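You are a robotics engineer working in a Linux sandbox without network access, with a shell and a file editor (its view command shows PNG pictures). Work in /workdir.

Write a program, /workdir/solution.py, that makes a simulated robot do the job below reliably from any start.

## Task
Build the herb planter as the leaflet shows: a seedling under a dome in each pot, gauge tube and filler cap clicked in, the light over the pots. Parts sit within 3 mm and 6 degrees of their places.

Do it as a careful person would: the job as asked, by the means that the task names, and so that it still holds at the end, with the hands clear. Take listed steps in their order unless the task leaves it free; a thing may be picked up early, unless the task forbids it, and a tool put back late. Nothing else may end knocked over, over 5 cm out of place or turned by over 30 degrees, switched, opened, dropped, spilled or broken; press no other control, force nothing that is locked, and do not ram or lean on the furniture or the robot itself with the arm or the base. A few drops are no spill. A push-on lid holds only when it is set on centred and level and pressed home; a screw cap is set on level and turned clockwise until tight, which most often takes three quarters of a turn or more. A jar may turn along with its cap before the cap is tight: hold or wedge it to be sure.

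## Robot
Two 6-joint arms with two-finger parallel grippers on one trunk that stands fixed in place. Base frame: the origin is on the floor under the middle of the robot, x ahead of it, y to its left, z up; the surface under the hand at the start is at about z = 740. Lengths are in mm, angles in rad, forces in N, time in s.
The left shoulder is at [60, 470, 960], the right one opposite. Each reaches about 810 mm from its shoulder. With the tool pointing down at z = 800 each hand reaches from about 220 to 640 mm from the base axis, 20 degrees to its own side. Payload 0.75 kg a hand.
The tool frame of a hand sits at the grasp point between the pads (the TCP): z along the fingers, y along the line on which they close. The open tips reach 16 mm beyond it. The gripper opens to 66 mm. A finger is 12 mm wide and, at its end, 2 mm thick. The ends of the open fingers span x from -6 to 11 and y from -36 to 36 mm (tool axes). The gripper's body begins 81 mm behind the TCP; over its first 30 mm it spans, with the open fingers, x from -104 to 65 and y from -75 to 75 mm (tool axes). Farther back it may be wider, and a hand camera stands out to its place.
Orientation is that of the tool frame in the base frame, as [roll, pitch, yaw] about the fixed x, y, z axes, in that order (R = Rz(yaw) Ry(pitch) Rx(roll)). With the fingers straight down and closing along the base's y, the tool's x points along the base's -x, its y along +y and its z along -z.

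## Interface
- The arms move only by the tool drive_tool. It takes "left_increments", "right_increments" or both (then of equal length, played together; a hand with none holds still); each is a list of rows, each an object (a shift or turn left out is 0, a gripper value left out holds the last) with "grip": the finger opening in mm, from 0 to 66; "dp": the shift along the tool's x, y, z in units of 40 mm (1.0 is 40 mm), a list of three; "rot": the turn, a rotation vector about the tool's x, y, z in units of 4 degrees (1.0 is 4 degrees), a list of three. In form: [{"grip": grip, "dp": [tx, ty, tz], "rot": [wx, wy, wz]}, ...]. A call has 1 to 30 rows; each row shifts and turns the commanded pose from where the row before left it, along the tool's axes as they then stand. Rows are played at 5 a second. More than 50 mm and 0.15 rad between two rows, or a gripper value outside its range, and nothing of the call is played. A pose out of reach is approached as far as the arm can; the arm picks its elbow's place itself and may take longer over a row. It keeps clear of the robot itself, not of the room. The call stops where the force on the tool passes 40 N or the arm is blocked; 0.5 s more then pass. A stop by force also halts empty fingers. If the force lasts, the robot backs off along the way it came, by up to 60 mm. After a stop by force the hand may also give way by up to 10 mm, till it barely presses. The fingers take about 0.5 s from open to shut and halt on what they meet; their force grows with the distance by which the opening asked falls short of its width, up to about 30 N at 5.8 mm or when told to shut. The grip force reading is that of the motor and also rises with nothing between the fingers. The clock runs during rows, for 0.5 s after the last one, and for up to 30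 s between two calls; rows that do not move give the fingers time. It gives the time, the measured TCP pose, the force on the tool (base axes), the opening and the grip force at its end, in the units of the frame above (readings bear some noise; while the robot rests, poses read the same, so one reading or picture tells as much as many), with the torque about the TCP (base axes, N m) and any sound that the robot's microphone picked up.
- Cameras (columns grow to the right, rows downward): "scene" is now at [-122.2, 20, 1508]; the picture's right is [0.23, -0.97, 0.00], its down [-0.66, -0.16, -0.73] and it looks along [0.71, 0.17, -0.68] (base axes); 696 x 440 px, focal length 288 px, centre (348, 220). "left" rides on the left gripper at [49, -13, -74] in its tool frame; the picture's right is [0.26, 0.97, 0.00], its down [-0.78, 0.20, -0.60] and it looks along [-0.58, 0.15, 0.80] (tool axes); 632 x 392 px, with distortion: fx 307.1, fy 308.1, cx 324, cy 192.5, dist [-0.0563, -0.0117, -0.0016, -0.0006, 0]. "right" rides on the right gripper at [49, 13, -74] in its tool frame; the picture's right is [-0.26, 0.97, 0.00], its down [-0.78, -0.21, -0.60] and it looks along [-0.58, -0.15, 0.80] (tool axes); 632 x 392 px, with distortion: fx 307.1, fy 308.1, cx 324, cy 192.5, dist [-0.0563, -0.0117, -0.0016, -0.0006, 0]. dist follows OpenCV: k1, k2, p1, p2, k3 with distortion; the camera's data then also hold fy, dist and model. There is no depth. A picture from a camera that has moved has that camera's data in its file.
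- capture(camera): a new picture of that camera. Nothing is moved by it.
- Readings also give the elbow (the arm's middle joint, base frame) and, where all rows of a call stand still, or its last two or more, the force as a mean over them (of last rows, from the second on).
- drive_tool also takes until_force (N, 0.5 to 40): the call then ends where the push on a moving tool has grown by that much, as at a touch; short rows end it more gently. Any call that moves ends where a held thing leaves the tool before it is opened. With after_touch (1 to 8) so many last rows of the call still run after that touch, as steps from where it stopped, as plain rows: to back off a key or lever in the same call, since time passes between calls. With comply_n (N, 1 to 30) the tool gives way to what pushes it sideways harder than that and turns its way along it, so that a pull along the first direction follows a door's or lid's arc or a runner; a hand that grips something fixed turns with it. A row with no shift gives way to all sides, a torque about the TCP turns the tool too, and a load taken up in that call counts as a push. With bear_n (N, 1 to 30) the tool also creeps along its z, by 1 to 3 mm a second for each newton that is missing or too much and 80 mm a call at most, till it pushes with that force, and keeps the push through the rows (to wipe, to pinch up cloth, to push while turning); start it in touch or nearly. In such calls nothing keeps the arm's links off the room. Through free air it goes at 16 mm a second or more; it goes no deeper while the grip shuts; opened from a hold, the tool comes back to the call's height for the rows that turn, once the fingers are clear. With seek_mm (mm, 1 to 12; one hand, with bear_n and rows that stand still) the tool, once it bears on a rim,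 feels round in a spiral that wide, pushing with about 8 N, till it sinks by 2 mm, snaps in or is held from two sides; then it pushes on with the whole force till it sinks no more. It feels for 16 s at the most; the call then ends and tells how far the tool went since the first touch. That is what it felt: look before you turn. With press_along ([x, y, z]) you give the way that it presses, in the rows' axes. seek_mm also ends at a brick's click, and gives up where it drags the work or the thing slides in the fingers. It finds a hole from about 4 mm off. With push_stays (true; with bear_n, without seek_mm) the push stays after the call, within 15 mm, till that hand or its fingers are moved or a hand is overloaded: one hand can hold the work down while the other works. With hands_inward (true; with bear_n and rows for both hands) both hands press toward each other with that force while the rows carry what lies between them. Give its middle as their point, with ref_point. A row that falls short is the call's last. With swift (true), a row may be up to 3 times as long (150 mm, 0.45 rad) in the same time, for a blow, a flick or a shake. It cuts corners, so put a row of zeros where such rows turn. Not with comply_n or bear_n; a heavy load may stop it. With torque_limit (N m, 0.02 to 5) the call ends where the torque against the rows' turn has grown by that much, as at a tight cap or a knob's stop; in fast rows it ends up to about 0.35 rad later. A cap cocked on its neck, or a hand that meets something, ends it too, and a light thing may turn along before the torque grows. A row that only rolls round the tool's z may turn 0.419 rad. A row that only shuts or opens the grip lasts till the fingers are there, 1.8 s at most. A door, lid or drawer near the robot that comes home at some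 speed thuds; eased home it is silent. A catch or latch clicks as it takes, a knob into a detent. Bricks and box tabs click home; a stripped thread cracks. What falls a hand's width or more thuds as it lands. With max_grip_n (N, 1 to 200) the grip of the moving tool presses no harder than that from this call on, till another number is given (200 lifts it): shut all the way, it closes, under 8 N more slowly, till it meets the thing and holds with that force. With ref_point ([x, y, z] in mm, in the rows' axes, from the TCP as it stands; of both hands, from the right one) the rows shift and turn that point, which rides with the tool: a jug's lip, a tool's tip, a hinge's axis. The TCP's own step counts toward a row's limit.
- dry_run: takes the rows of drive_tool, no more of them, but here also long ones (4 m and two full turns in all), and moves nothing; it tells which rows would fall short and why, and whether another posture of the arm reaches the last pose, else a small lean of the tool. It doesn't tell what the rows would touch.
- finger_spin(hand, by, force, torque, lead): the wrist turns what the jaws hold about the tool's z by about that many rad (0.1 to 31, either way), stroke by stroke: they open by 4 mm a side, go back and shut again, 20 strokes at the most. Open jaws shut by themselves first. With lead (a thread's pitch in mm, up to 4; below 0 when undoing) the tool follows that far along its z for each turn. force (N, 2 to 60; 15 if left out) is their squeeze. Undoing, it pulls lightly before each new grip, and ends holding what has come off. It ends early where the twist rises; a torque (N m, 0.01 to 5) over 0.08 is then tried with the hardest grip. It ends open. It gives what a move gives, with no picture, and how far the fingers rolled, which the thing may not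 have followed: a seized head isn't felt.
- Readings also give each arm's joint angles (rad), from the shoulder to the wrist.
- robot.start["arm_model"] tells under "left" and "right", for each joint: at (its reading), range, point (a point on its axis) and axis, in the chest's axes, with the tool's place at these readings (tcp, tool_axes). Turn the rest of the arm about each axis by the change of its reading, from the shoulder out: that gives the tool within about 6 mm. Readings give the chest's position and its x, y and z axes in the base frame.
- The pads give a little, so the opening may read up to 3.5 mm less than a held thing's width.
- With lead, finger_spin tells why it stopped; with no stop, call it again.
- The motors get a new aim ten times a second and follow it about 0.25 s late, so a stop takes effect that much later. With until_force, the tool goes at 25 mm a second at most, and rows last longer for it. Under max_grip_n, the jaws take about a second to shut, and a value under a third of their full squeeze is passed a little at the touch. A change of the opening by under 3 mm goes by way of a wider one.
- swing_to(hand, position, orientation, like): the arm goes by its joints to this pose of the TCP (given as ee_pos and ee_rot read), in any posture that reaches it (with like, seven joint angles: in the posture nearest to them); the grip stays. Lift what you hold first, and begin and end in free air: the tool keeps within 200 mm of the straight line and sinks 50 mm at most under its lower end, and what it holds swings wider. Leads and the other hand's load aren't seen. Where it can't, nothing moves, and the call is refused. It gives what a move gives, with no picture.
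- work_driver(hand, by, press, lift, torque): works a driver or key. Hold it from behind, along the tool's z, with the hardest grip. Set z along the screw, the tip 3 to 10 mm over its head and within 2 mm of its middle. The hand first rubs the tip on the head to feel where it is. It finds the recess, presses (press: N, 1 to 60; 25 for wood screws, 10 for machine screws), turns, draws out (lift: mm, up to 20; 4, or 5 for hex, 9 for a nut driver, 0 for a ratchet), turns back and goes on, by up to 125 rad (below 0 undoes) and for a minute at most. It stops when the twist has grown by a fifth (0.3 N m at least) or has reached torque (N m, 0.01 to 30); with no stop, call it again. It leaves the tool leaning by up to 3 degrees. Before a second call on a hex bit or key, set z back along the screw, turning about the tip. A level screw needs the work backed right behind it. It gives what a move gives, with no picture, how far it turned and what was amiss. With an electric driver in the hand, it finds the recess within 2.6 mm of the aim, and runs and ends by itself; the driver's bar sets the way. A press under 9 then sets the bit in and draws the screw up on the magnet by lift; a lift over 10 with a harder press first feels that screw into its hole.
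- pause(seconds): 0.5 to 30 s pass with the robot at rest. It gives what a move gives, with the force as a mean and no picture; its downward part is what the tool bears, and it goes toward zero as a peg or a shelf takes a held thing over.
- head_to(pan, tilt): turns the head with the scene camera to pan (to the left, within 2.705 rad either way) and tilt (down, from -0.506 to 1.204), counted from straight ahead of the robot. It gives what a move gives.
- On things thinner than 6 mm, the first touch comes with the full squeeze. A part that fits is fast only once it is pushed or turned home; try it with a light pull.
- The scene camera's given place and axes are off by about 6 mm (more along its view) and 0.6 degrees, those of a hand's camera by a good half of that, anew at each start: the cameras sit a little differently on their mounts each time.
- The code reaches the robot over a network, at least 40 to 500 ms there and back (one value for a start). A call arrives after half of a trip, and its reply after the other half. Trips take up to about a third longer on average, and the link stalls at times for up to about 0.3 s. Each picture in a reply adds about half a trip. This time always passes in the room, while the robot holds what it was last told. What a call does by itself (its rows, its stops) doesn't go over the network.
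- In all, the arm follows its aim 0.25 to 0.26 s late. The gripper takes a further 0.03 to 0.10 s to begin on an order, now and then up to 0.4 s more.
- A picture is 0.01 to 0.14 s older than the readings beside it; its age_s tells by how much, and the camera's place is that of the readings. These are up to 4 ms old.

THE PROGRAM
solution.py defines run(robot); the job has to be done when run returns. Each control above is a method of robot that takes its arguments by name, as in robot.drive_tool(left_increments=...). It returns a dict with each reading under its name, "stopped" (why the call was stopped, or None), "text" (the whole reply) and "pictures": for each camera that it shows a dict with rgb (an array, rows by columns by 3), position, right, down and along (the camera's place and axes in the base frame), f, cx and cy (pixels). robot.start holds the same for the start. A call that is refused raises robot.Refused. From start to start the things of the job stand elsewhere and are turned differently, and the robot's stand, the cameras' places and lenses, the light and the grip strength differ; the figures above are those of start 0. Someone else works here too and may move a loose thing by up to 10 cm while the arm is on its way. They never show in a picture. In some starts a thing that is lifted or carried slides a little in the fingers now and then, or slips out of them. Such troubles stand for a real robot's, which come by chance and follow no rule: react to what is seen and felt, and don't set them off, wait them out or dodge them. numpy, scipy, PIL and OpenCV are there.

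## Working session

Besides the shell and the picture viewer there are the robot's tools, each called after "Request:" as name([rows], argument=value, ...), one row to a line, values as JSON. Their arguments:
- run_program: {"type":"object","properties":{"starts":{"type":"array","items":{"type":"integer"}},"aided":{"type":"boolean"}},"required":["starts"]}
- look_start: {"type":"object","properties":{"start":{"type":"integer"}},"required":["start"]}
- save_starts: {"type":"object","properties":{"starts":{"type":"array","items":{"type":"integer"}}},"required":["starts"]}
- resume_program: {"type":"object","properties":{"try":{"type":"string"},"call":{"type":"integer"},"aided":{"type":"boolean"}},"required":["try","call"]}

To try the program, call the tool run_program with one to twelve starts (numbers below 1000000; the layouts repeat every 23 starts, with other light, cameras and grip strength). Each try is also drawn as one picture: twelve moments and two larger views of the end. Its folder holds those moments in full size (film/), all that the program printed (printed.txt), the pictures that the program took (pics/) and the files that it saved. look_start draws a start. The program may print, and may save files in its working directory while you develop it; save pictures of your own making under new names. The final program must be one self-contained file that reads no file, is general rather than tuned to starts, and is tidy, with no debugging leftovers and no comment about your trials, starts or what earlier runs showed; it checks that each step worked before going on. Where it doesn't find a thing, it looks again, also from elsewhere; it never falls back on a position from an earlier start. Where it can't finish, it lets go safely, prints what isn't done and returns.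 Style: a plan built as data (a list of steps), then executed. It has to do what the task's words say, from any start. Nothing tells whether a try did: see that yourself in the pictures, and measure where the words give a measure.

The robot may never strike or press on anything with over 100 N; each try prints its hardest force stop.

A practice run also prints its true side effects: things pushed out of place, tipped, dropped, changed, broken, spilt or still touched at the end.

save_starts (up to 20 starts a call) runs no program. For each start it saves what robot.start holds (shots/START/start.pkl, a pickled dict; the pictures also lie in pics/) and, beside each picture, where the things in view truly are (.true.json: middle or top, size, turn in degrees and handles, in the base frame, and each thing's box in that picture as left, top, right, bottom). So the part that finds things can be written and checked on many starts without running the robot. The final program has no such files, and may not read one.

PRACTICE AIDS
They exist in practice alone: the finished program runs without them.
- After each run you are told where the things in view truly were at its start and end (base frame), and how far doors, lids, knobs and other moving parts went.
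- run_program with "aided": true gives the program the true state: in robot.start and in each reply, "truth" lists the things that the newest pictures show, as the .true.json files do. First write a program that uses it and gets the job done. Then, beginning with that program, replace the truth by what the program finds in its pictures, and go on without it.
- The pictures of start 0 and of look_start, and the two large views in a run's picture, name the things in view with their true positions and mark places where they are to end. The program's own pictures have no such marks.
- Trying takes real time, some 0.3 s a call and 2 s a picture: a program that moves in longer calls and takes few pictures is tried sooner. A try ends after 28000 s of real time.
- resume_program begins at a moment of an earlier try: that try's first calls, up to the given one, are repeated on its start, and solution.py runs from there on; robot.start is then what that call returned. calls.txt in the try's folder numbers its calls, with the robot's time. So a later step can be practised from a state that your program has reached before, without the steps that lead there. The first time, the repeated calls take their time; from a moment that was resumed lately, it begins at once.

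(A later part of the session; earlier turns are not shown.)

```bash
cd /workdir/dev/src; cat 00_head.py 10_geometry.py 20_shapes.py 25_parts.py 30_kinematics.py
```

```text
"""Builds the herb planter of the leaflet with two arms.

The robot surveys the table, calibrates its arms on what it sees, and then works through PLAN.
Every part is a small solid model that is fitted to the edges in the hand cameras' pictures: before
it is gripped, while it is held, and after it is set down. Lengths are in mm and angles in rad.
"""
import copy
import functools
import itertools
import math
from collections import namedtuple

import cv2
import numpy as np
from scipy import ndimage
from scipy.spatial.transform import Rotation

cv2.setNumThreads(1)

DEG = math.pi / 180
TABLE = 740.0
UP = np.array([0.0, 0.0, 1.0])
# ---------------------------------------------------------------- geometry

def turn(vector):
    return cv2.Rodrigues(np.asarray(vector, float))[0]


def turn_of(rotation):
    return Rotation.from_matrix(rotation[:3, :3]).as_rotvec()


def frame(position=(0, 0, 0), rotation=None):
    pose = np.eye(4)
    pose[:3, 3] = position
    if rotation is not None:
        pose[:3, :3] = rotation
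    return pose


def turned(x=0.0, y=0.0, z=0.0):
    return frame(rotation=turn((x, y, z)))


def upright(x, y, z, yaw=0.0):
    return frame((x, y, z), turn((0, 0, yaw)))


def raised(pose, height):
    return frame((0, 0, height)) @ pose


def invert(pose):
    return frame(-pose[:3, 3] @ pose[:3, :3], pose[:3, :3].T)


def carry(pose, points):
    return np.asarray(points) @ pose[:3, :3].T + pose[:3, 3]


def motion(step):
    """The pose for a small step: a rotation vector and a shift."""
    return frame(step[3:6], turn(step[:3]))


def motions(steps):
    poses = np.tile(np.eye(4), (len(steps), 1, 1))
    poses[:, :3, :3] = Rotation.from_rotvec(steps[:, :3]).as_matrix()
    poses[:, :3, 3] = steps[:, 3:6]
    return poses


def step_of(pose):
    return np.r_[turn_of(pose), pose[:3, 3]]


def adjoint(pose):
    """Takes a small step from the pose's axes to the base axes."""
    rotation, result = pose[:3, :3], np.zeros((6, 6))
    result[:3, :3] = result[3:, 3:] = rotation
    result[3:, :3] = np.cross(pose[:3, 3], rotation.T).T
    return result


def yaw_of(pose):
    return math.atan2(pose[1, 0], pose[0, 0])


def tilt_of(pose):
    return math.acos(np.clip(pose[2, 2], -1, 1))


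def wrapped(angle, period=2 * math.pi):
    return (angle + period / 2) % period - period / 2


def length(vector):
    return float(np.linalg.norm(vector))


def lattice(*axes):
    return np.stack(np.meshgrid(*axes, indexing="ij"), -1).reshape(-1, len(axes)).astype(float)
# ---------------------------------------------------------------- solid models

class Prism(namedtuple("Prism", "z0 z1 r0 r1 x y hx hy hole")):
    """An upright rectangle of half sides hx, hy, grown by a radius that runs from r0 to r1."""

    def distance(self, points):
        z = points[..., 2]
        qx, qy = np.abs(points[..., 0] - self.x) - self.hx, np.abs(points[..., 1] - self.y) - self.hy
        side = np.hypot(np.maximum(qx, 0), np.maximum(qy, 0)) + np.minimum(np.maximum(qx, qy), 0)
        side -= self.r0 + (self.r1 - self.r0) * np.clip((z - self.z0) / (self.z1 - self.z0), 0, 1)
        if self.hole:
            return np.maximum(side, self.z0 - z)
        end = np.maximum(self.z0 - z, z - self.z1)
        return np.hypot(np.maximum(side, 0), np.maximum(end, 0)) + np.minimum(np.maximum(side, end), 0)

    def ring(self, z, radius):
        """Points round the outline at one height, with the stretch of edge that each stands for."""
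        spacing = float(np.clip((max(self.hx, self.hy) + radius) / 8, 2.0, 7.0))
        points, spans = [], []
        for k, (sx, sy) in enumerate(((1, 1), (-1, 1), (-1, -1), (1, -1))):
            corner = np.array([self.x + sx * self.hx, self.y + sy * self.hy])
            count = round(radius * math.pi / 2 / spacing)
            for angle in (k + (np.arange(count) + 0.5) / max(count, 1)) * math.pi / 2:
                out = np.array([math.cos(angle), math.sin(angle)])
                points.append(corner + radius * out)
                spans.append(np.array([-out[1], out[0]]) * radius * math.pi / 2 / count)
            out = np.array([math.cos((k + 1) * math.pi / 2), math.sin((k + 1) * math.pi / 2)])
            side = np.array([-out[1], out[0]]) * 2 * (self.hy if k % 2 else self.hx)
            count = round(length(side) / spacing)
            for share in (np.arange(count) + 0.5) / max(count, 1):
                points.append(corner + radius * out + share * side)
                spans.append(side / count)
        return np.c_[points, np.full(len(points), z)], np.c_[spans, np.zeros(len(spans))]

    def sides(self, eye):
        """Points on the upright edges, or on the contour lines, as seen from the eye."""
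        height = self.z1 - self.z0
        count = max(1, round(height / 4))
        shares = (np.arange(count)[:, None] + 0.5) / count
        signs = ((1, 1), (-1, 1), (-1, -1), (1, -1)) if self.hx or self.hy else ((0, 0),)
        for sx, sy in signs:
            corner = np.array([self.x + sx * self.hx, self.y + sy * self.hy])
            outs = [np.zeros(2)]
            if self.r1:
                way = eye[:2] - corner
                ratio = (self.r0 + (self.r1 - self.r0) * (eye[2] - self.z0) / height) / max(length(way), 1e-6)
                angles = [math.atan2(way[1], way[0]) + s * math.acos(ratio) for s in (1, -1) if abs(ratio) < 1]
                outs = [np.array([math.cos(a), math.sin(a)]) for a in angles]
            for out in outs:
                if out[0] * sx >= 0 and out[1] * sy >= 0:
                    line = np.r_[(self.r1 - self.r0) * out, height]
                    yield np.r_[corner + self.r0 * out, self.z0] + shares * line, np.tile(line / count, (count, 1))


def disc(z0, z1, r0, r1=None, at=(0, 0), hole=False):
    return Prism(z0, z1, r0, r0 if r1 is None else r1, *at, 0, 0, hole)


def block(z0, z1, hx, hy, corner=0, at=(0, 0), hole=False):
    return Prism(z0, z1, corner, corner, *at, hx - corner, hy - corner, hole)


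class Shape:
    """A part, standing on z = 0: prisms added or cut out in turn, and marks of known colour.

    sharp is the share of its edges that pictures show, grain the step of a search for it, and period
    the turn in degrees after which it looks the same. Hidden prisms are obstacles without clear edges.
    """

    def __init__(self, name, prisms, marks, sharp=0.87, grain=3.0, period=360, clear=False, hidden=(), lines=()):
        self.name, self.drawn, self.prisms = name, list(prisms), list(prisms) + list(hidden)
        self.sharp, self.grain, self.period, self.clear = sharp, grain, period * DEG, clear
        self.marks = [(colour, np.array(points, float)) for colour, points in marks]
        solids = [p for p in self.prisms if not p.hole]
        reach = np.array([[p.hx + max(p.r0, p.r1), p.hy + max(p.r0, p.r1)] for p in solids])
        middles = np.array([[p.x, p.y] for p in solids])
        self.low = np.r_[(middles - reach).min(0), min(p.z0 for p in solids)]
        self.high = np.r_[(middles + reach).max(0), max(p.z1 for p in solids)]
        self.middle = (self.low + self.high) / 2
        self.radius = length(self.high - self.middle)
        self.round = not any(p.hx or p.hy or p.x or p.y for p in self.drawn)
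        rings = [p.ring(z, r) for p in self.drawn for z, r in ((p.z0, p.r0), (p.z1, p.r1))]
        rings += [disc(0, 1, r).ring(z, r) for z, r in lines]
        points, spans = (np.vstack(part) for part in zip(*rings))
        keep = np.zeros(len(points), bool)
        keep[np.unique(points.round(1), axis=0, return_index=True)[1]] = True
        keep &= np.abs(self.distance(points)) < 0.3
        self.ring_points, self.ring_spans = points[keep], spans[keep]

    def distance(self, points):
        result = np.full(points.shape[:-1], np.inf)
        for prism in self.prisms:
            own = prism.distance(points)
            result = np.maximum(result, -own) if prism.hole else np.minimum(result, own)
        return result

    def blocks(self, points, eye, depth=0.3):
        """Which of the points the shape hides from the eye, all in its own frame."""
        ways = eye - points
        spans = np.linalg.norm(ways, axis=1)
        ways = ways / spans[:, None] + 1e-9
        a, b = (self.low - points) / ways, (self.high - points) / ways
        gone, end = np.maximum(np.minimum(a, b).max(1), 0), np.minimum(np.maximum(a, b).min(1), spans)
        hidden, live, least = np.zeros(len(points), bool), np.flatnonzero(gone < end), 0.7
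        while len(live):
            gap = self.distance(points[live] + gone[live, None] * ways[live])
            hidden[live[gap < -depth]] = True
            gone[live] += np.maximum(gap, least)
            live, least = live[(gap >= -depth) & (gone[live] < end[live])], least * 1.15
        return hidden

    def edges(self, eye):
        """Points on the edges that the shape shows to the eye, and the stretch of edge at each."""
        parts = [(self.ring_points, self.ring_spans)] + [side for p in self.drawn for side in p.sides(eye)]
        points, spans = (np.vstack(part) for part in zip(*parts))
        if self.clear:
            return points, spans
        shown = ~self.blocks(points, eye) & (self.distance(points) < 0.3)
        return points[shown], spans[shown]

    def skin(self):
        """Points spread over the surface, for collision checks."""
        rings = []
        for p in (p for p in self.prisms if not p.hole):
            for share in np.linspace(0, 1, 2 + int((p.z1 - p.z0) / 18)):
                rings.append(p.ring(p.z0 + share * (p.z1 - p.z0), p.r0 + share * (p.r1 - p.r0))[0][::3])
        return np.vstack(rings)

    def stances(self):
        """The attitudes in which the shape can rest on a table, standing first."""
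        angles = np.arange(0, 361) * 0.5 * DEG
        ways = np.array([np.sin(angles), 0 * angles, -np.cos(angles)])
        depths = (self.skin @ ways).max(0)
        heights = depths - self.skin.mean(0) @ ways
        resting = np.flatnonzero(heights == ndimage.minimum_filter1d(heights, 25, mode="mirror"))
        return [frame((-self.middle[2] * ways[0, i], 0, depths[i])) @ turned(y=angles[i]) for i in resting]


def circle(z, radius, count=6, at=(0, 0)):
    angles = np.arange(count) * 2 * math.pi / count
    return np.c_[at[0] + radius * np.cos(angles), at[1] + radius * np.sin(angles), np.full(count, z)]


def border(z, hx, hy):
    return block(0, 1, hx, hy).ring(z, 0)[0][::5]
# ---------------------------------------------------------------- the parts

HOLES = [(x, -22.0) for x in (-108.0, -36.0, 36.0, 108.0)]
GAUGE, FILLER, SOCKET = (112.0, 38.0), (-112.0, 38.0), (0.0, 40.0)
PLATE = 14.0

TROUGH = Shape(
    "trough",
    [block(0, 60, 149.9, 63.9, 8), block(4.3, 60, 147.1, 61.1, 5.2, hole=True),
     disc(4.3, 42.5, 12.3, at=GAUGE), disc(4.3, 42.5, 9.4, at=GAUGE, hole=True)],
    [("green", np.r_[border(8, 140, 54), border(54, 145, 59)])], sharp=0.8, grain=18)
DECK = Shape(
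    "deck",
    [block(9.5, PLATE, 150, 64, 9), *(disc(9.5, PLATE, 21.25, at=at, hole=True) for at in HOLES),
     disc(PLATE, 20.1, 12.8, at=GAUGE), disc(9.5, 20.1, 9.4, at=GAUGE, hole=True),
     disc(PLATE, 20.1, 16.3, at=FILLER), disc(9.5, 20.1, 12.85, at=FILLER, hole=True),
     block(PLATE, 38.5, 12.7, 12.7, at=SOCKET), block(PLATE, 38.5, 8.35, 8.35, at=SOCKET, hole=True)],
    [("white", np.r_[lattice(np.linspace(-140, 140, 9), (-54, 10), [PLATE]), lattice((-70, -40, 40, 70), (36, 54), [PLATE])]),
     ("not white", np.vstack([circle(PLATE - 2, 9, 3, at) for at in HOLES]))], grain=13)
POT = Shape(
    "pot",
    [disc(0, 42.7, 15.2, 20.9), disc(42.7, 53, 24.7), disc(2, 46, 13.5, 18.8, hole=True), disc(46, 53, 21.85, hole=True)],
    [("dark", np.r_[circle(8, 12), circle(30, 15), circle(48, 20)])], sharp=0.68, grain=4)
SEEDLING = Shape(
    "seedling", [disc(0, 56.3, 13.4, 16.2)],
    [("dark", np.r_[circle(6, 9), circle(25, 11)]), ("green", circle(67, 4))], grain=4, hidden=[disc(64, 71, 9)])
DOME = Shape(
    "dome", [disc(0, 30.1, 20.8, 21.4), disc(30.1, 42.7, 21.4, 9.65)], [("pale", circle(20, 12))], clear=True)
TUBE = Shape(
    "gauge tube", [disc(0, 7.6, 8.9), disc(7.6, 10.1, 11.95), disc(10.1, 59.2, 8.5)],
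    [("pale", np.r_[circle(9, 8, 4), circle(57, 3, 3)])], sharp=0.72,
    lines=[(z + side, 8.55) for z in (28.6, 40.6, 52.6) for side in (-0.5, 0.5)])
CAP = Shape("filler cap", [disc(0, 8, 12.2), disc(8, 18.3, 17.2)], [("orange", np.r_[circle(15, 13), circle(15, 4, 3)])])
FLOAT = Shape(
    "float", [disc(0, 23.3, 8.65), disc(23.3, 88.3, 2.75)],
    [("red", lattice([0], [0], np.linspace(44, 84, 6))), ("pale", circle(10, 4, 4))])
POST = Shape("post", [block(0, 130, 8, 8)], [("pale", lattice([0], [0], np.linspace(10, 125, 8)))], grain=4, period=90)
LAMP = Shape(
    "lamp",
    [block(0, 26.5, 12.8, 12.8), block(3, 13.1, 8.9, 17.3, at=(0, -30)), block(0, 13, 109.8, 14.75, at=(0, -62))],
    [("white", np.r_[lattice(np.linspace(-100, 100, 9), [-62], [13]), lattice([0], (-40, -26), [13]), circle(26, 6, 4)]),
     ("not white", lattice((-90, -50, 50, 90), (-90, -32), [0]))], grain=10)
TRAY = Shape(
    "tray", [block(0, 11.8, 161.8, 128.5, 12.4), block(4, 11.8, 159.8, 126.5, 10.4, hole=True)],
    [("not blue", border(8, 148, 115)), ("blue", border(0, 176, 143))], sharp=0.62, grain=18, period=180)
LEAFLET = Shape(
    "leaflet", [block(0, 301, 0.4, 210.8)],
    [("not blue", lattice([0], np.linspace(-195, 195, 7), (15, 60))), ("not dark", lattice([0], np.linspace(0, -195, 6), [280])),
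     ("blue", np.r_[lattice([0], (-230, 230), (15, 50, 90)), lattice([-20], np.linspace(-195, 195, 6), [-14])])],
    grain=14, period=70, hidden=[block(0, 296, 25, 205, at=(25, 0))])
LEAFLET.stances = [raised(turned(y=30 * DEG), 4.7)]
DECK.stances = TROUGH.stances = LAMP.stances = TRAY.stances = [np.eye(4)]
STOCK = {TROUGH: 1, LEAFLET: 1, DECK: 1, LAMP: 1, TRAY: 2, POT: 4, SEEDLING: 4, CAP: 1, FLOAT: 1, POST: 1, DOME: 4, TUBE: 1}
# ---------------------------------------------------------------- kinematics

SHOULDER = {"left": np.array([60.0, 470.0, 960.0]), "right": np.array([60.0, -470.0, 960.0])}
SENSE = {"left": -1, "right": 1}
UPPER_ARM, FOREARM, HAND = np.array([60.0, 0.0, 300.0]), 300.0, 199.8
DOWN = frame(rotation=np.diag([-1.0, 1.0, -1.0]))


def tool_pose(position, heading, tilt=0.0):
    """The fingers point down, leaning by tilt toward the heading; the camera rides at the rear."""
    return upright(*position, heading) @ turned(y=-tilt) @ DOWN


def forward(side, joints):
    """The tool's pose, and each joint's axis as a unit step in the base frame."""
    links = (SHOULDER[side], 0 * UP, UPPER_ARM, FOREARM * UP, 0 * UP, 0 * UP)
    roll, pitch = SENSE[side] * UP, np.array([0.0, 1.0, 0.0])
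    pose, axes = np.eye(4), []
    for link, axis, angle in zip(links, (roll, pitch, pitch, roll, pitch, roll), joints):
        pose = pose @ frame(link, turn(axis * angle))
        way = pose[:3, :3] @ axis
        axes.append(np.r_[way, np.cross(pose[:3, 3], way)])
    return pose @ frame(HAND * UP), np.array(axes).T


def inverse(side, poses):
    """Joint angles (elbow up, wrist bent down) for one pose or an array of them."""
    wrist = poses[..., :3, 3] - HAND * poses[..., :3, 2] - SHOULDER[side]
    span, upper = np.linalg.norm(wrist, axis=-1), length(UPPER_ARM)
    waist = np.arctan2(wrist[..., 1], wrist[..., 0])
    lean = np.arctan2(np.hypot(wrist[..., 0], wrist[..., 1]), wrist[..., 2])
    first = lean - np.arccos(np.clip((upper**2 + span**2 - FOREARM**2) / (2 * upper * span), -1, 1))
    second = lean + np.arccos(np.clip((FOREARM**2 + span**2 - upper**2) / (2 * FOREARM * span), -1, 1))
    shoulder = first - math.atan2(UPPER_ARM[0], UPPER_ARM[2])
    cw, sw, cs, ss = np.cos(waist), np.sin(waist), np.cos(second), np.sin(second)
    forearm = np.stack([np.stack(row, -1) for row in ((cw * cs, sw * cs, -ss), (-sw, cw, 0 * cw), (cw * ss, sw * ss, cs))], -2)
    rest, sense = forearm @ poses[..., :3, :3], SENSE[side]
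    return np.stack([sense * waist, shoulder, second - shoulder, sense * np.arctan2(rest[..., 1, 2], rest[..., 0, 2]),
                     np.arccos(np.clip(rest[..., 2, 2], -1, 1)), sense * np.arctan2(rest[..., 2, 1], -rest[..., 2, 0])], -1)


class Calibration:
    """How an arm truly differs from its readings: joint offsets, sag, and how it and its camera are mounted."""

    SPREAD = np.r_[np.array([1.2, 0.5, 0.5, 2.5, 2.5, 2.5, 0.3, 0.4, 0.2]) * DEG,
                   [0.35 * DEG] * 3, 5.0, 3.0, 2.0, [0.15 * DEG] * 3, [0.3] * 3]

    def __init__(self, side, given_mount):
        self.side, self.values, self.stand = side, np.zeros(len(self.SPREAD)), frame(SHOULDER[side])
        self.given_mount = self.seen_mount = given_mount

    @property
    def mount(self):
        return self.seen_mount @ motion(self.values[15:])

    def basis(self, reading):
        """The joint angles at a read pose, and how the offsets and the sag add to each."""
        joints = inverse(self.side, reading)
        elbow = joints[1] + math.atan2(UPPER_ARM[0], UPPER_ARM[2])
        out = reading[:2, 2] @ (math.cos(joints[0]), SENSE[self.side] * math.sin(joints[0]))
        fore = math.sin(joints[1] + joints[2])
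        basis = np.eye(6, 9)
        basis[1, 6] = math.sin(elbow) + 0.7 * fore + 0.2 * out - 1.3
        basis[2, 7] = fore + 0.3 * out - 0.9
        basis[4, 8] = out
        return joints, basis

    def true_pose(self, reading):
        joints, basis = self.basis(reading)
        bent = forward(self.side, joints + basis @ self.values[:9])[0] @ invert(forward(self.side, joints)[0])
        return self.stand @ motion(self.values[9:15]) @ invert(self.stand) @ bent @ reading

    def reading_for(self, pose):
        reading = pose
        for _ in range(4):
            reading = pose @ invert(self.true_pose(reading)) @ reading
        return reading

    def slopes(self, reading, camera):
        """How the camera's pose moves with each of the values."""
        joints, basis = self.basis(reading)
        return np.c_[forward(self.side, joints + basis @ self.values[:9])[1] @ basis, adjoint(self.stand), adjoint(camera)]
```

```bash
cd /workdir/dev/src; cat 40_vision.py 50_search.py
```

```text
# ---------------------------------------------------------------- pictures

# One finger's hull: x, distance from the gripping plane, z in the tool's axes; and its three plain edges.
FINGER = np.array([(-0.32, -0.73, 12.74), (9.92, -0.58, 13.0), (9.15, 1.25, 13.0), (-22.9, 5.4, -51), (23.0, 28.6, -53.5),
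                   (26, 6, -51), (-23, 28, -53), (21, 30, -76), (-21, 30, -76), (21, 7, -76), (-21, 7, -76)])
FINGER_EDGES = ((0, 3, 0.05, 0.7, 16), (0, 1, 0.2, 0.8, 5), (2, 4, 0.05, 0.6, 16))


def finger_corners(gap):
    return [(FINGER + (0, gap / 2, 0)) * (1, sign, 1) for sign in (1, -1)]


class Fingers:
    """The open fingers as a shape in the tool's axes."""

    clear, marks, middle, radius = False, (), np.zeros(3), 60.0

    def __init__(self, gap):
        lines = [(corners[a], corners[b] - corners[a], np.linspace(*shares)[:, None])
                 for corners in finger_corners(gap) for a, b, *shares in FINGER_EDGES]
        self.points = np.vstack([start + shares * way for start, way, shares in lines])
        self.spans = np.vstack([(shares[1] - shares[0] + 0 * shares) * way for _, way, shares in lines])

    def edges(self, eye):
        return self.points, self.spans


class Thing:
    def __init__(self, shape, pose):
        self.shape, self.pose = shape, pose

    @property
    def middle(self):
        return carry(self.pose, self.shape.middle)

    def distance(self, points):
        return self.shape.distance(carry(invert(self.pose), points))

    def hides(self, points, eye):
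        back = invert(self.pose)
        return self.shape.blocks(carry(back, points), carry(back, eye), 0.6)


def ramp(values, low, high):
    return np.clip((values - low) / (high - low), 0, 1)


def balanced(rgb):
    """A picture's log colours, freed of exposure and colour cast by the blue of the table."""
    logs = np.log(cv2.GaussianBlur(rgb.astype(np.float32), (0, 0), 0.8) + 8)
    where = lattice([1], np.linspace(-0.6, 0.6, rgb.shape[0]), np.linspace(-1, 1, rgb.shape[1])).astype(np.float32)
    some, colours = where[::13], logs.reshape(-1, 3)[::13]
    cast = np.array([[0.2] * 3, [0.0] * 3, [0.0] * 3])
    for _ in range(4):
        red, green, blue = (colours - some @ cast).T
        table = (blue - red > 0.28) & (np.abs(green - (red + blue) / 2) < 0.12) & (green > 4.0)
        if table.sum() > 400:
            spots, excess = some[table], colours[table] - (4.35, 4.61, 4.83)
            light = excess.mean(1, keepdims=True)
            cast = np.linalg.solve(spots.T @ spots + np.diag([0, 50, 50]), spots.T @ (excess - light))
            cast[0] += np.median(light)
    return logs - (where @ cast.astype(np.float32)).reshape(logs.shape)


def colours_of(rgb):
    """How well each pixel matches each named colour, from 0 to 255."""
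    red, green, blue = balanced(rgb).transpose(2, 0, 1)
    light, tint, cool = (red + green + blue) / 3, green - (red + blue) / 2, blue - red
    plain = ramp(np.abs(cool), 0.4, 0.25) * ramp(tint, 0.16, 0.1)
    matches = {
        "green": ramp(tint, 0.14, 0.24) * ramp(green - red, 0, 0.06) * ramp(light, 2.8, 3.2),
        "blue": ramp(cool, 0.2, 0.35) * ramp(light, 3.0, 3.4) * ramp(tint, 0.2, 0.12),
        "white": plain * ramp(light, 4.9, 5.2),
        "pale": plain * ramp(light, 4.0, 4.4),
        "dark": ramp(light, 3.9, 3.4) * ramp(tint, 0.25, 0.15),
        "orange": ramp(-cool, 0.45, 0.7) * ramp(tint, 0.04, 0.12) * ramp(light, 4.1, 4.5),
        "red": ramp(red - green, 0.3, 0.55) * ramp(red, 3.9, 4.3),
    }
    return {name: (255 * match).astype(np.uint8) for name, match in matches.items()}


class View:
    """One picture, with the camera's pose as the calibration corrects it."""

    def __init__(self, picture, calibration=None, gap=66.0):
        left, _, right = np.linalg.svd(np.array([picture["right"], picture["down"], picture["along"]], float).T)
        self.given = frame(picture["position"], left @ right)
        self.focal = np.array([picture["f"], picture.get("fy", picture["f"])])
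        self.centre = np.array([picture["cx"], picture["cy"]])
        self.lens = np.array(picture.get("dist", np.zeros(5)), float)
        self.rgb = np.asarray(picture["rgb"], np.uint8)
        self.calibration, self.gap = calibration, gap
        self.reading = calibration and self.given @ invert(calibration.given_mount)
        self.slack = np.zeros(6)
        self.spread = np.repeat((0.07 * DEG, 0.4) if calibration else (0.8 * DEG, 8.0), 3)
        self.layers = {}
        self.update()

    def update(self):
        if self.calibration:
            self.tool = self.calibration.true_pose(self.reading)
            self.pose = self.tool @ self.calibration.mount @ motion(self.slack)
        else:
            self.pose = self.given @ motion(self.slack)
        self.eye = self.pose[:3, 3]

    def pixels(self, local):
        """Where points given in the camera's axes show; far outside if they are not in front."""
        depth = np.maximum(local[..., 2], 1e-3)
        x, y = local[..., 0] / depth, local[..., 1] / depth
        k1, k2, p1, p2, _ = self.lens.tolist()
        x, y = np.clip(x, -50, 50), np.clip(y, -50, 50)
        r2 = np.minimum(x * x + y * y, 2.2)
        gain = 1 + r2 * (k1 + r2 * k2) + 2 * (p1 * y + p2 * x) * (r2 < 2.2)
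        return np.stack([(x * gain + p2 * r2) * float(self.focal[0]) + float(self.centre[0]),
                         (y * gain + p1 * r2) * float(self.focal[1]) + float(self.centre[1])], -1)

    def project(self, points):
        return self.pixels((points - self.eye) @ self.pose[:3, :3])

    def layer(self, name):
        """The open area, the smoothed picture, a colour's match or, for a blur, the edges' directions."""
        if name not in self.layers:
            if name == "open":
                self.layers[name] = self.open_area()
            elif name == "smooth":
                self.layers[name] = cv2.GaussianBlur(self.rgb.astype(np.uint16) * 64, (0, 0), 0.6)
            elif isinstance(name, str):
                self.layers.update(colours_of(self.rgb))
            else:
                self.layers[name] = self.edge_field(name)
        return self.layers[name]

    def edge_field(self, blur):
        smooth = cv2.GaussianBlur(self.rgb.astype(np.float32), (0, 0), 0.8)
        gx, gy = (cv2.Sobel(smooth, cv2.CV_32F, *order, scale=0.125) for order in ((1, 0), (0, 1)))
        xx, yy, xy = (gx * gx).sum(2), (gy * gy).sum(2), (gx * gy).sum(2)
        field = np.dstack([xx - yy, 2 * xy]) / (xx + yy + 16)[..., None] * self.layer("open")[..., None]
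        return np.rint(127 * cv2.GaussianBlur(field, (0, 0), blur)).astype(np.int8)

    def open_area(self):
        """1 where the picture shows the room, 0 on the fingers and at the border."""
        area = np.zeros(self.rgb.shape[:2], np.uint8)
        area[3:-3, 3:-3] = 1
        if self.calibration:
            to_camera = invert(self.calibration.mount)
            for corners in finger_corners(self.gap):
                between = np.linspace(0, 1, 9)[:, None, None, None]
                local = carry(to_camera, (corners[:, None] * between + corners * (1 - between)).reshape(-1, 3))
                hull = cv2.convexHull(np.rint(self.pixels(local[local[:, 2] > 8])).astype(np.int32))
                cv2.fillConvexPoly(area, hull, 0)
                cv2.polylines(area, [hull], True, 0, 7)
        return area

    def unexplained(self, things):
        """The open area without what the known things cover."""
        area = self.layer("open").copy()
        for thing in things:
            local = carry(invert(self.pose) @ thing.pose, thing.shape.skin)
            if self.faces(thing) and (local[:, 2] > 20).any():
                hull = cv2.convexHull(np.rint(self.pixels(local[local[:, 2] > 20])).astype(np.int32))
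                cv2.fillConvexPoly(area, hull, 0)
                cv2.polylines(area, [hull], True, 0, 3)
        return area

    def look_up(self, name, pixels):
        layer = self.layer(name) if isinstance(name, (str, float)) else name
        columns = np.clip(pixels[..., 0] + 0.5, 0, layer.shape[1] - 1).astype(np.intp)
        rows = np.clip(pixels[..., 1] + 0.5, 0, layer.shape[0] - 1).astype(np.intp)
        return layer[rows, columns]

    def shows(self, points, others=()):
        """Which points lie in the open part of the picture and behind none of the other things."""
        shown = self.look_up("open", self.project(points)) > 0
        for other in others:
            if other.shape.clear or not shown.any():
                continue
            ways, middle = points - self.eye, other.middle - self.eye
            along = np.clip(ways @ middle / (ways * ways).sum(1), 0, 1)
            near = np.flatnonzero(shown & (np.linalg.norm(along[:, None] * ways - middle, axis=1) < other.shape.radius))
            if len(near):
                shown[near] = ~other.hides(points[near], self.eye)
        return shown

    def weight(self, point):
        """How much this picture counts for what stands at a point."""
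        return min(1.0, 400 / length(point - self.eye)) ** 2 if self.calibration else 0.3

    def faces(self, thing):
        """Whether any of the thing may be in the picture."""
        local = carry(invert(self.pose), thing.middle)
        return bool((np.abs(local[:2]) - local[2] * np.array([1.2, 0.75]) < 1.6 * thing.shape.radius).all())

    def find_edges(self, pixels, normals, reach):
        """For each pixel, the way along its normal to the likeliest edge, and whether there is one."""
        ways = np.arange(-reach - 1.5, reach + 1.6, 0.5)
        spots = (pixels[:, None] + ways[:, None] * normals[:, None]).astype(np.float32)
        aside = (normals[:, None, ::-1] * (1, -1)).astype(np.float32)
        profile = sum(cv2.remap(self.layer("smooth"), spots + k * aside, None, cv2.INTER_LINEAR) for k in (-1, 0, 1)) / np.float32(192)
        slope = np.linalg.norm(profile[:, 4:] - profile[:, :-4] + 2 * (profile[:, 3:-1] - profile[:, 1:-3]), axis=2) / 4
        before, peak, after, ways = slope[:, :-2], slope[:, 1:-1], slope[:, 2:], ways[3:-3]
        merit = peak / (peak + 8) * np.exp(-(ways / reach) ** 2) * ((peak >= before) & (peak > after) & (peak > 2.5))
        pick = np.arange(len(pixels)), merit.argmax(1)
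        bend = np.minimum(before[pick] - 2 * peak[pick] + after[pick], -1e-6)
        found = ways[pick[1]] + 0.25 * np.clip((before[pick] - after[pick]) / bend, -1, 1)
        return found, (merit[pick] > 0) * np.minimum(peak[pick] / 8, 1)

    def forget(self):
        self.layers.clear()


# ---------------------------------------------------------------- fitting models to pictures

class Outline:
    """The edges of one thing that one view shows, and where the picture has them."""

    def __init__(self, view, thing, scene):
        self.view, self.thing = view, thing
        points, spans = thing.shape.edges(carry(invert(thing.pose), view.eye))
        shown = view.shows(carry(thing.pose, points), [other for other in scene if other is not thing])
        self.points, self.spans = points[shown], spans[shown]

    def near(self, point, reach):
        close = np.linalg.norm(self.points - point, axis=1) < reach
        self.points, self.spans = self.points[close], self.spans[close]
        return self

    def measure(self, reach):
        pixels = self.view.project(carry(self.thing.pose, self.points))
        along = (self.view.project(carry(self.thing.pose, self.points + 0.1 * self.spans)) - pixels) * 10
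        stretch = np.linalg.norm(along, axis=1) + 1e-9
        self.normals = along[:, ::-1] * (1, -1) / stretch[:, None]
        way, self.strength = self.view.find_edges(pixels, self.normals, reach)
        self.found = pixels + way[:, None] * self.normals
        self.weights = np.minimum(stretch / 5, 1)
        return self

    def misses(self):
        return ((self.found - self.view.project(carry(self.thing.pose, self.points))) * self.normals).sum(1)

    def slopes(self):
        """How far each edge moves in the picture with a small step of the thing, in the base frame."""
        points = carry(self.thing.pose, self.points)
        pixels = self.view.project(points[:, None] + np.r_[np.zeros((1, 3)), 0.1 * np.eye(3)])
        shifts = ((pixels[:, 1:] - pixels[:, :1]) * self.normals[:, None]).sum(2) * 10
        return np.c_[np.cross(points, shifts), shifts]

    def equations(self, scale):
        misses, slopes = self.misses(), self.slopes()
        weights = self.weights * self.strength / (1 + (misses / scale) ** 2) ** 2 / scale**2
        weights /= 1 + self.weights.sum() / 80
        return slopes.T @ (weights[:, None] * slopes), slopes.T @ (weights * misses)

    def support(self):
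        """How much edge lies where the model has it, and how much there should be."""
        return np.array([self.weights @ ((self.strength > 0) & (np.abs(self.misses()) < 1.1)), self.weights.sum()])


class Fit:
    """A thing's pose as a step from a first guess, with its spread in the axes of an anchor."""

    def __init__(self, thing, spread, anchor=None):
        self.thing, self.guess, self.spread = thing, thing.pose, np.array(spread, float)
        self.anchor = frame(thing.pose[:3, 3]) if anchor is None else anchor
        self.step, self.doubt, self.agreed, self.seen = np.zeros(6), self.spread, 0.0, 0.0

    def update(self):
        self.thing.pose = self.anchor @ motion(self.step) @ invert(self.anchor) @ self.guess

    def slopes(self):
        return adjoint(self.anchor @ frame(self.step[3:]))

    @property
    def support(self):
        return self.agreed / max(self.seen, 1e-6)

    @property
    def rating(self):
        """About 1 where the pictures show the thing as they should, and less where they show little of it."""
        return self.agreed / (self.seen + 3) / self.thing.shape.sharp


def spread_of(shift, height, tilt, yaw):
    return np.array([tilt * DEG, tilt * DEG, yaw * DEG, shift, shift, height])


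def adjust(views, fits, scene, reaches=(5, 3, 2), calibrate=False):
    """Moves the things, and with calibrate the cameras too, till the models' edges lie on the pictures'."""
    unknowns = {id(fit): (fit.step, fit.spread) for fit in fits}
    for view in views if calibrate else ():
        unknowns[id(view)] = (view.slack, view.spread)
        if view.calibration:
            unknowns[id(view.calibration)] = (view.calibration.values, Calibration.SPREAD)
    ends = np.cumsum([len(values) for values, _ in unknowns.values()])
    places = {key: np.arange(end - len(unknowns[key][0]), end) for key, end in zip(unknowns, ends)}
    firmness = np.concatenate([spread for _, spread in unknowns.values()]) ** -2.0
    for index, reach in enumerate(reaches):
        if index in (0, len(reaches) - 1):
            outlines = [(fit, Outline(view, fit.thing, scene)) for view in views for fit in fits if view.faces(fit.thing)]
            outlines = [(fit, outline) for fit, outline in outlines if len(outline.points) > 3]
        for _, outline in outlines:
            outline.measure(reach)
        for _ in range(3):
            matrix, pull = np.diag(firmness), -firmness * np.concatenate([values for values, _ in unknowns.values()])
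            cameras = {view: camera_slopes(view) for view in views} if calibrate else {}
            for fit, outline in outlines:
                terms = [(id(fit), fit.slopes())] + cameras.get(outline.view, [])
                place, slopes = np.concatenate([places[key] for key, _ in terms]), np.hstack([s for _, s in terms])
                own_matrix, own_pull = outline.equations(0.4 * reach)
                matrix[np.ix_(place, place)] += slopes.T @ own_matrix @ slopes
                pull[place] += slopes.T @ own_pull
            change = np.linalg.solve(matrix, pull)
            for key, (values, _) in unknowns.items():
                values += change[places[key]]
            for item in fits + list(cameras):
                item.update()
    doubts = np.sqrt(np.diag(np.linalg.inv(matrix)))
    for fit in fits:
        fit.doubt = doubts[places[id(fit)]]
        fit.agreed, fit.seen = sum((outline.support() for owner, outline in outlines if owner is fit), np.zeros(2))
    return outlines


def camera_slopes(view):
    terms = [(id(view), -adjoint(view.pose))]
    if view.calibration:
        terms.append((id(view.calibration), -view.calibration.slopes(view.reading, view.pose)))
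    return terms
# ---------------------------------------------------------------- searching pictures

class Template:
    """A thing's edges and colour marks in one view, to be tried at many poses near its own."""

    def __init__(self, view, thing, area=None, scene=(), most=60):
        self.view, self.shape, self.pose = view, thing.shape, thing.pose
        self.area, self.most = view.layer("open") if area is None else area, most
        self.others = [other for other in scene if other is not thing and not other.shape.clear]
        self.marks = [(colour, carry(thing.pose, marks)) for colour, marks in thing.shape.marks]
        self.weight = view.weight(thing.middle)

    def edges(self):
        """Points spread evenly over the edges in the picture, and twice the angle of each one's normal."""
        view = self.view
        points, spans = self.shape.edges(carry(invert(self.pose), view.eye))
        points, spans = carry(self.pose, points), spans @ self.pose[:3, :3].T
        along = (view.project(points + 0.1 * spans) - view.project(points)) * 10
        stretch = np.minimum(np.linalg.norm(along, axis=1), 40) + 1e-9
        for other in self.others:
            stretch[other.hides(points, view.eye)] = 1e-9
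        picks = np.searchsorted(np.cumsum(stretch), (np.arange(self.most) + 0.5) / self.most * stretch.sum())
        angles = 2 * np.arctan2(along[picks, 0], -along[picks, 1])
        return points[picks], np.c_[np.cos(angles), np.sin(angles)].astype(np.float32)

    def pixels(self, points, moves):
        poses = (invert(self.view.pose) @ moves).astype(np.float32)
        return self.view.pixels(points.astype(np.float32) @ poses[:, :3, :3].transpose(0, 2, 1) + poses[:, None, :3, 3])

    def edge_score(self, moves, blur):
        """For each move, the agreement of the edges in view, and the share that is in view."""
        points, normals = self.edges
        pixels = self.pixels(points, moves)
        shown = self.view.look_up(self.area, pixels)
        agreement = (self.view.look_up(blur, pixels) * normals).sum(2) * (max(1.0, 0.6 * blur) / 127)
        return self.weight * np.array([(np.maximum(agreement, -0.1) * shown).mean(1), shown.mean(1)])

    def colour_score(self, moves):
        total = np.zeros((2, len(moves)))
        for colour, points in self.marks:
            pixels = self.pixels(points, moves)
            shown = self.view.look_up(self.area, pixels)
            match = self.view.look_up(colour.removeprefix("not "), pixels) / 255
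            total += [((1 - match if colour.startswith("not ") else match) * shown).mean(1), shown.mean(1)]
        return self.weight * total / max(len(self.marks), 1)


def share(score):
    return score[0] / (score[1] + 0.06)


def likeness(templates, moves, blur):
    return share(sum(t.edge_score(moves, blur) for t in templates)) + share(sum(t.colour_score(moves) for t in templates))


def climb(score, spread, rounds, count):
    """The best step that sampling finds, drawing ever closer round the best samples."""
    random, spread = np.random.default_rng(0), np.asarray(spread, float)
    middle, scatter = np.zeros(len(spread)), np.eye(len(spread))
    best = middle
    for index in range(rounds):
        draws = middle + random.normal(size=(count, len(spread))) @ np.linalg.cholesky(scatter).T
        draws[0] = best
        leaders = draws[np.argsort(-score(draws * spread, index / rounds))[:max(6, count // 12)]]
        scatter = 0.3 * scatter + 0.7 * (leaders - middle).T @ (leaders - middle) / len(leaders)
        middle, best = leaders.mean(0), leaders[0]
    return best * spread


def snap(fit, views, spread, areas=None, scene=()):
    """Moves a fit's thing to where it looks most like the pictures, within about the spread."""
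    thing, free = fit.thing, np.flatnonzero(spread)
    templates = [Template(view, thing, areas and areas[view], scene) for view in views if view.faces(thing)]
    if not templates:
        return 0.0
    anchor = fit.anchor @ motion(fit.step)

    def moves(steps):
        return anchor @ motions(steps @ np.eye(6)[free]) @ invert(anchor)

    def score(steps, progress):
        return likeness(templates, moves(steps), 3.0 if progress < 0.5 else 1.0) - 0.004 * ((steps / spread[free]) ** 2).sum(1)

    best = moves(climb(score, spread[free], 8, 50 * len(free))[None])
    fit.step[:] = step_of(invert(fit.anchor) @ best[0] @ anchor)
    fit.update()
    return float(likeness(templates, best, 1.0)[0])


def best_fit(thing, views, scene, spread, anchor=None):
    """Fits a thing from many starts within about the spread, as like edges side by side can trap a single fit."""
    guess, random, fits = thing.pose, np.random.default_rng(0), []
    stray = spread * (spread > np.repeat((0.4 * DEG, 1.2), 3))

    def merit(fit):
        return fit.rating - 0.01 * ((fit.step / spread) ** 2).sum()

    for index in range(20):
        thing.pose = guess
        fit = Fit(thing, spread, anchor)
        if index in (1, 2):
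            snap(fit, views, 0.5 * index * stray, scene=scene)
        elif index:
            fit.step[:] = max(fits, key=merit).step + random.normal(size=6) * stray * random.uniform(0.1, 0.6)
            fit.update()
        adjust(views, [fit], scene, (6, 4, 3, 2, 2))
        fits.append(fit)
        if index > 7 and max(fits, key=merit).rating > 1:
            break
    fit = max(fits, key=merit)
    fit.update()
    return fit


def scan(shape, stance, views, areas, spots, count):
    """The poses, in one stance and at one of the spots each, where the shape looks most like the pictures."""
    standing = abs(stance[2, 2]) > 0.99
    period = shape.period if stance is shape.stances[0] else 2 * math.pi
    yaws = [0.0] if standing and shape.round else np.arange(-period / 2, period / 2, 1.4 * shape.grain / shape.radius)
    scores = np.zeros((len(yaws), len(spots)))
    tiles = np.unique(np.floor(spots[:, :2] / (50 * shape.grain)), axis=0, return_inverse=True)[1].ravel()
    for members in (np.flatnonzero(tiles == tile) for tile in range(tiles.max() + 1)):
        middle = spots[members].mean(0)
        moves = motions(np.c_[np.zeros((len(members), 3)), spots[members] - middle])
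        worth = {view: view.look_up(areas[view], view.project(spots[members] + 20 * UP)).mean() * view.weight(middle) for view in views}
        seeing = sorted((view for view in views if worth[view]), key=worth.get)[-6:]
        for index, yaw in enumerate(yaws if seeing else ()):
            templates = [Template(view, Thing(shape, upright(*middle, yaw) @ stance), areas[view], most=36) for view in seeing]
            colour = share(sum(template.colour_score(moves) for template in templates))
            likely = colour > 0.5
            if likely.any():
                edges = sum(template.edge_score(moves[likely], 1.0 if shape.grain < 5 else 3.0) for template in templates)
                scores[index, members[likely]] = np.minimum(colour[likely], 0.85) + share(edges)
    best, poses = scores.max(0), []
    while len(poses) < count and best.max() > 0:
        index = best.argmax()
        poses.append(upright(*spots[index], yaws[scores[:, index].argmax()]) @ stance)
        best[np.linalg.norm(spots - spots[index], axis=1) < 4 * shape.grain] = 0
    return poses


def find_mount(views):
    """Finds where the camera sits on its hand from the fingers' outlines, which all its pictures share."""
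    calibration, blend = views[0].calibration, copy.copy(views[0])
    blend.rgb = np.mean([view.rgb for view in views], 0).astype(np.uint8)
    blend.calibration, blend.given, blend.layers = None, calibration.given_mount, {}
    blend.update()
    fingers, spread = Thing(Fingers(blend.gap), np.eye(4)), np.r_[[0.3 * DEG] * 3, 3.0, 3.0, 6.0]
    fit = Fit(fingers, spread, blend.pose)
    template = Template(blend, fingers)

    def score(steps, progress):
        moves = blend.pose @ motions(np.c_[0 * steps, steps]) @ invert(blend.pose)
        return template.edge_score(moves, 7.0 if progress < 0.5 else 3.0)[0]

    fit.step[3:] = climb(score, 1.3 * spread[3:], 8, 400)
    fit.update()
    adjust([blend], [fit], (), (8, 5, 3, 2, 2))
    if fit.support > 0.6:
        calibration.seen_mount = invert(fingers.pose) @ calibration.given_mount
    for view in views:
        view.forget()
        view.update()
    return fit.support


def align(views, things):
    """Finds an arm's errors roughly, so that its pictures agree with the things already known."""
    calibration = views[0].calibration
    templates = {view: [Template(view, thing, scene=things, most=50) for thing in things if view.faces(thing)] for view in views}
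    slopes = {view: calibration.slopes(view.reading, view.pose) * Calibration.SPREAD for view in views}
    # The errors turn the hand by degrees, but shift its fingertips by millimetres only.
    shifts = np.vstack([(adjoint(invert(view.tool)) @ slopes[view])[3:] for view in views]) / (5.0 * math.sqrt(len(views)))
    root = np.linalg.cholesky(np.linalg.inv(np.eye(shifts.shape[1]) + shifts.T @ shifts))
    slopes = {view: adjoint(invert(view.pose)) @ slopes[view] @ root for view in views}
    modes = np.linalg.svd(np.vstack([np.repeat((300, 1), 3)[:, None] * own for own in slopes.values()]))[2][:4].T
    spread = np.r_[[1.4] * 4, 13.0, 10.0]

    def score(steps, progress):
        total = -0.02 * ((steps / spread) ** 2).sum(1)
        for view, group in templates.items():
            moves = view.pose @ np.linalg.inv(motions(steps[:, :4] @ (slopes[view] @ modes).T)) @ invert(view.pose)
            moves[:, :2, 3] += steps[:, 4:]
            for template in group:
                matched, shown = template.colour_score(moves)
                total += matched - 0.6 * shown + template.edge_score(moves, 7.0 if progress < 0.6 else 3.0)[0]
        return total

    best = climb(score, spread, 12, 250)
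    calibration.values += Calibration.SPREAD * (root @ modes @ best[:4])
    for view in views:
        view.update()
    return best[4:]
```

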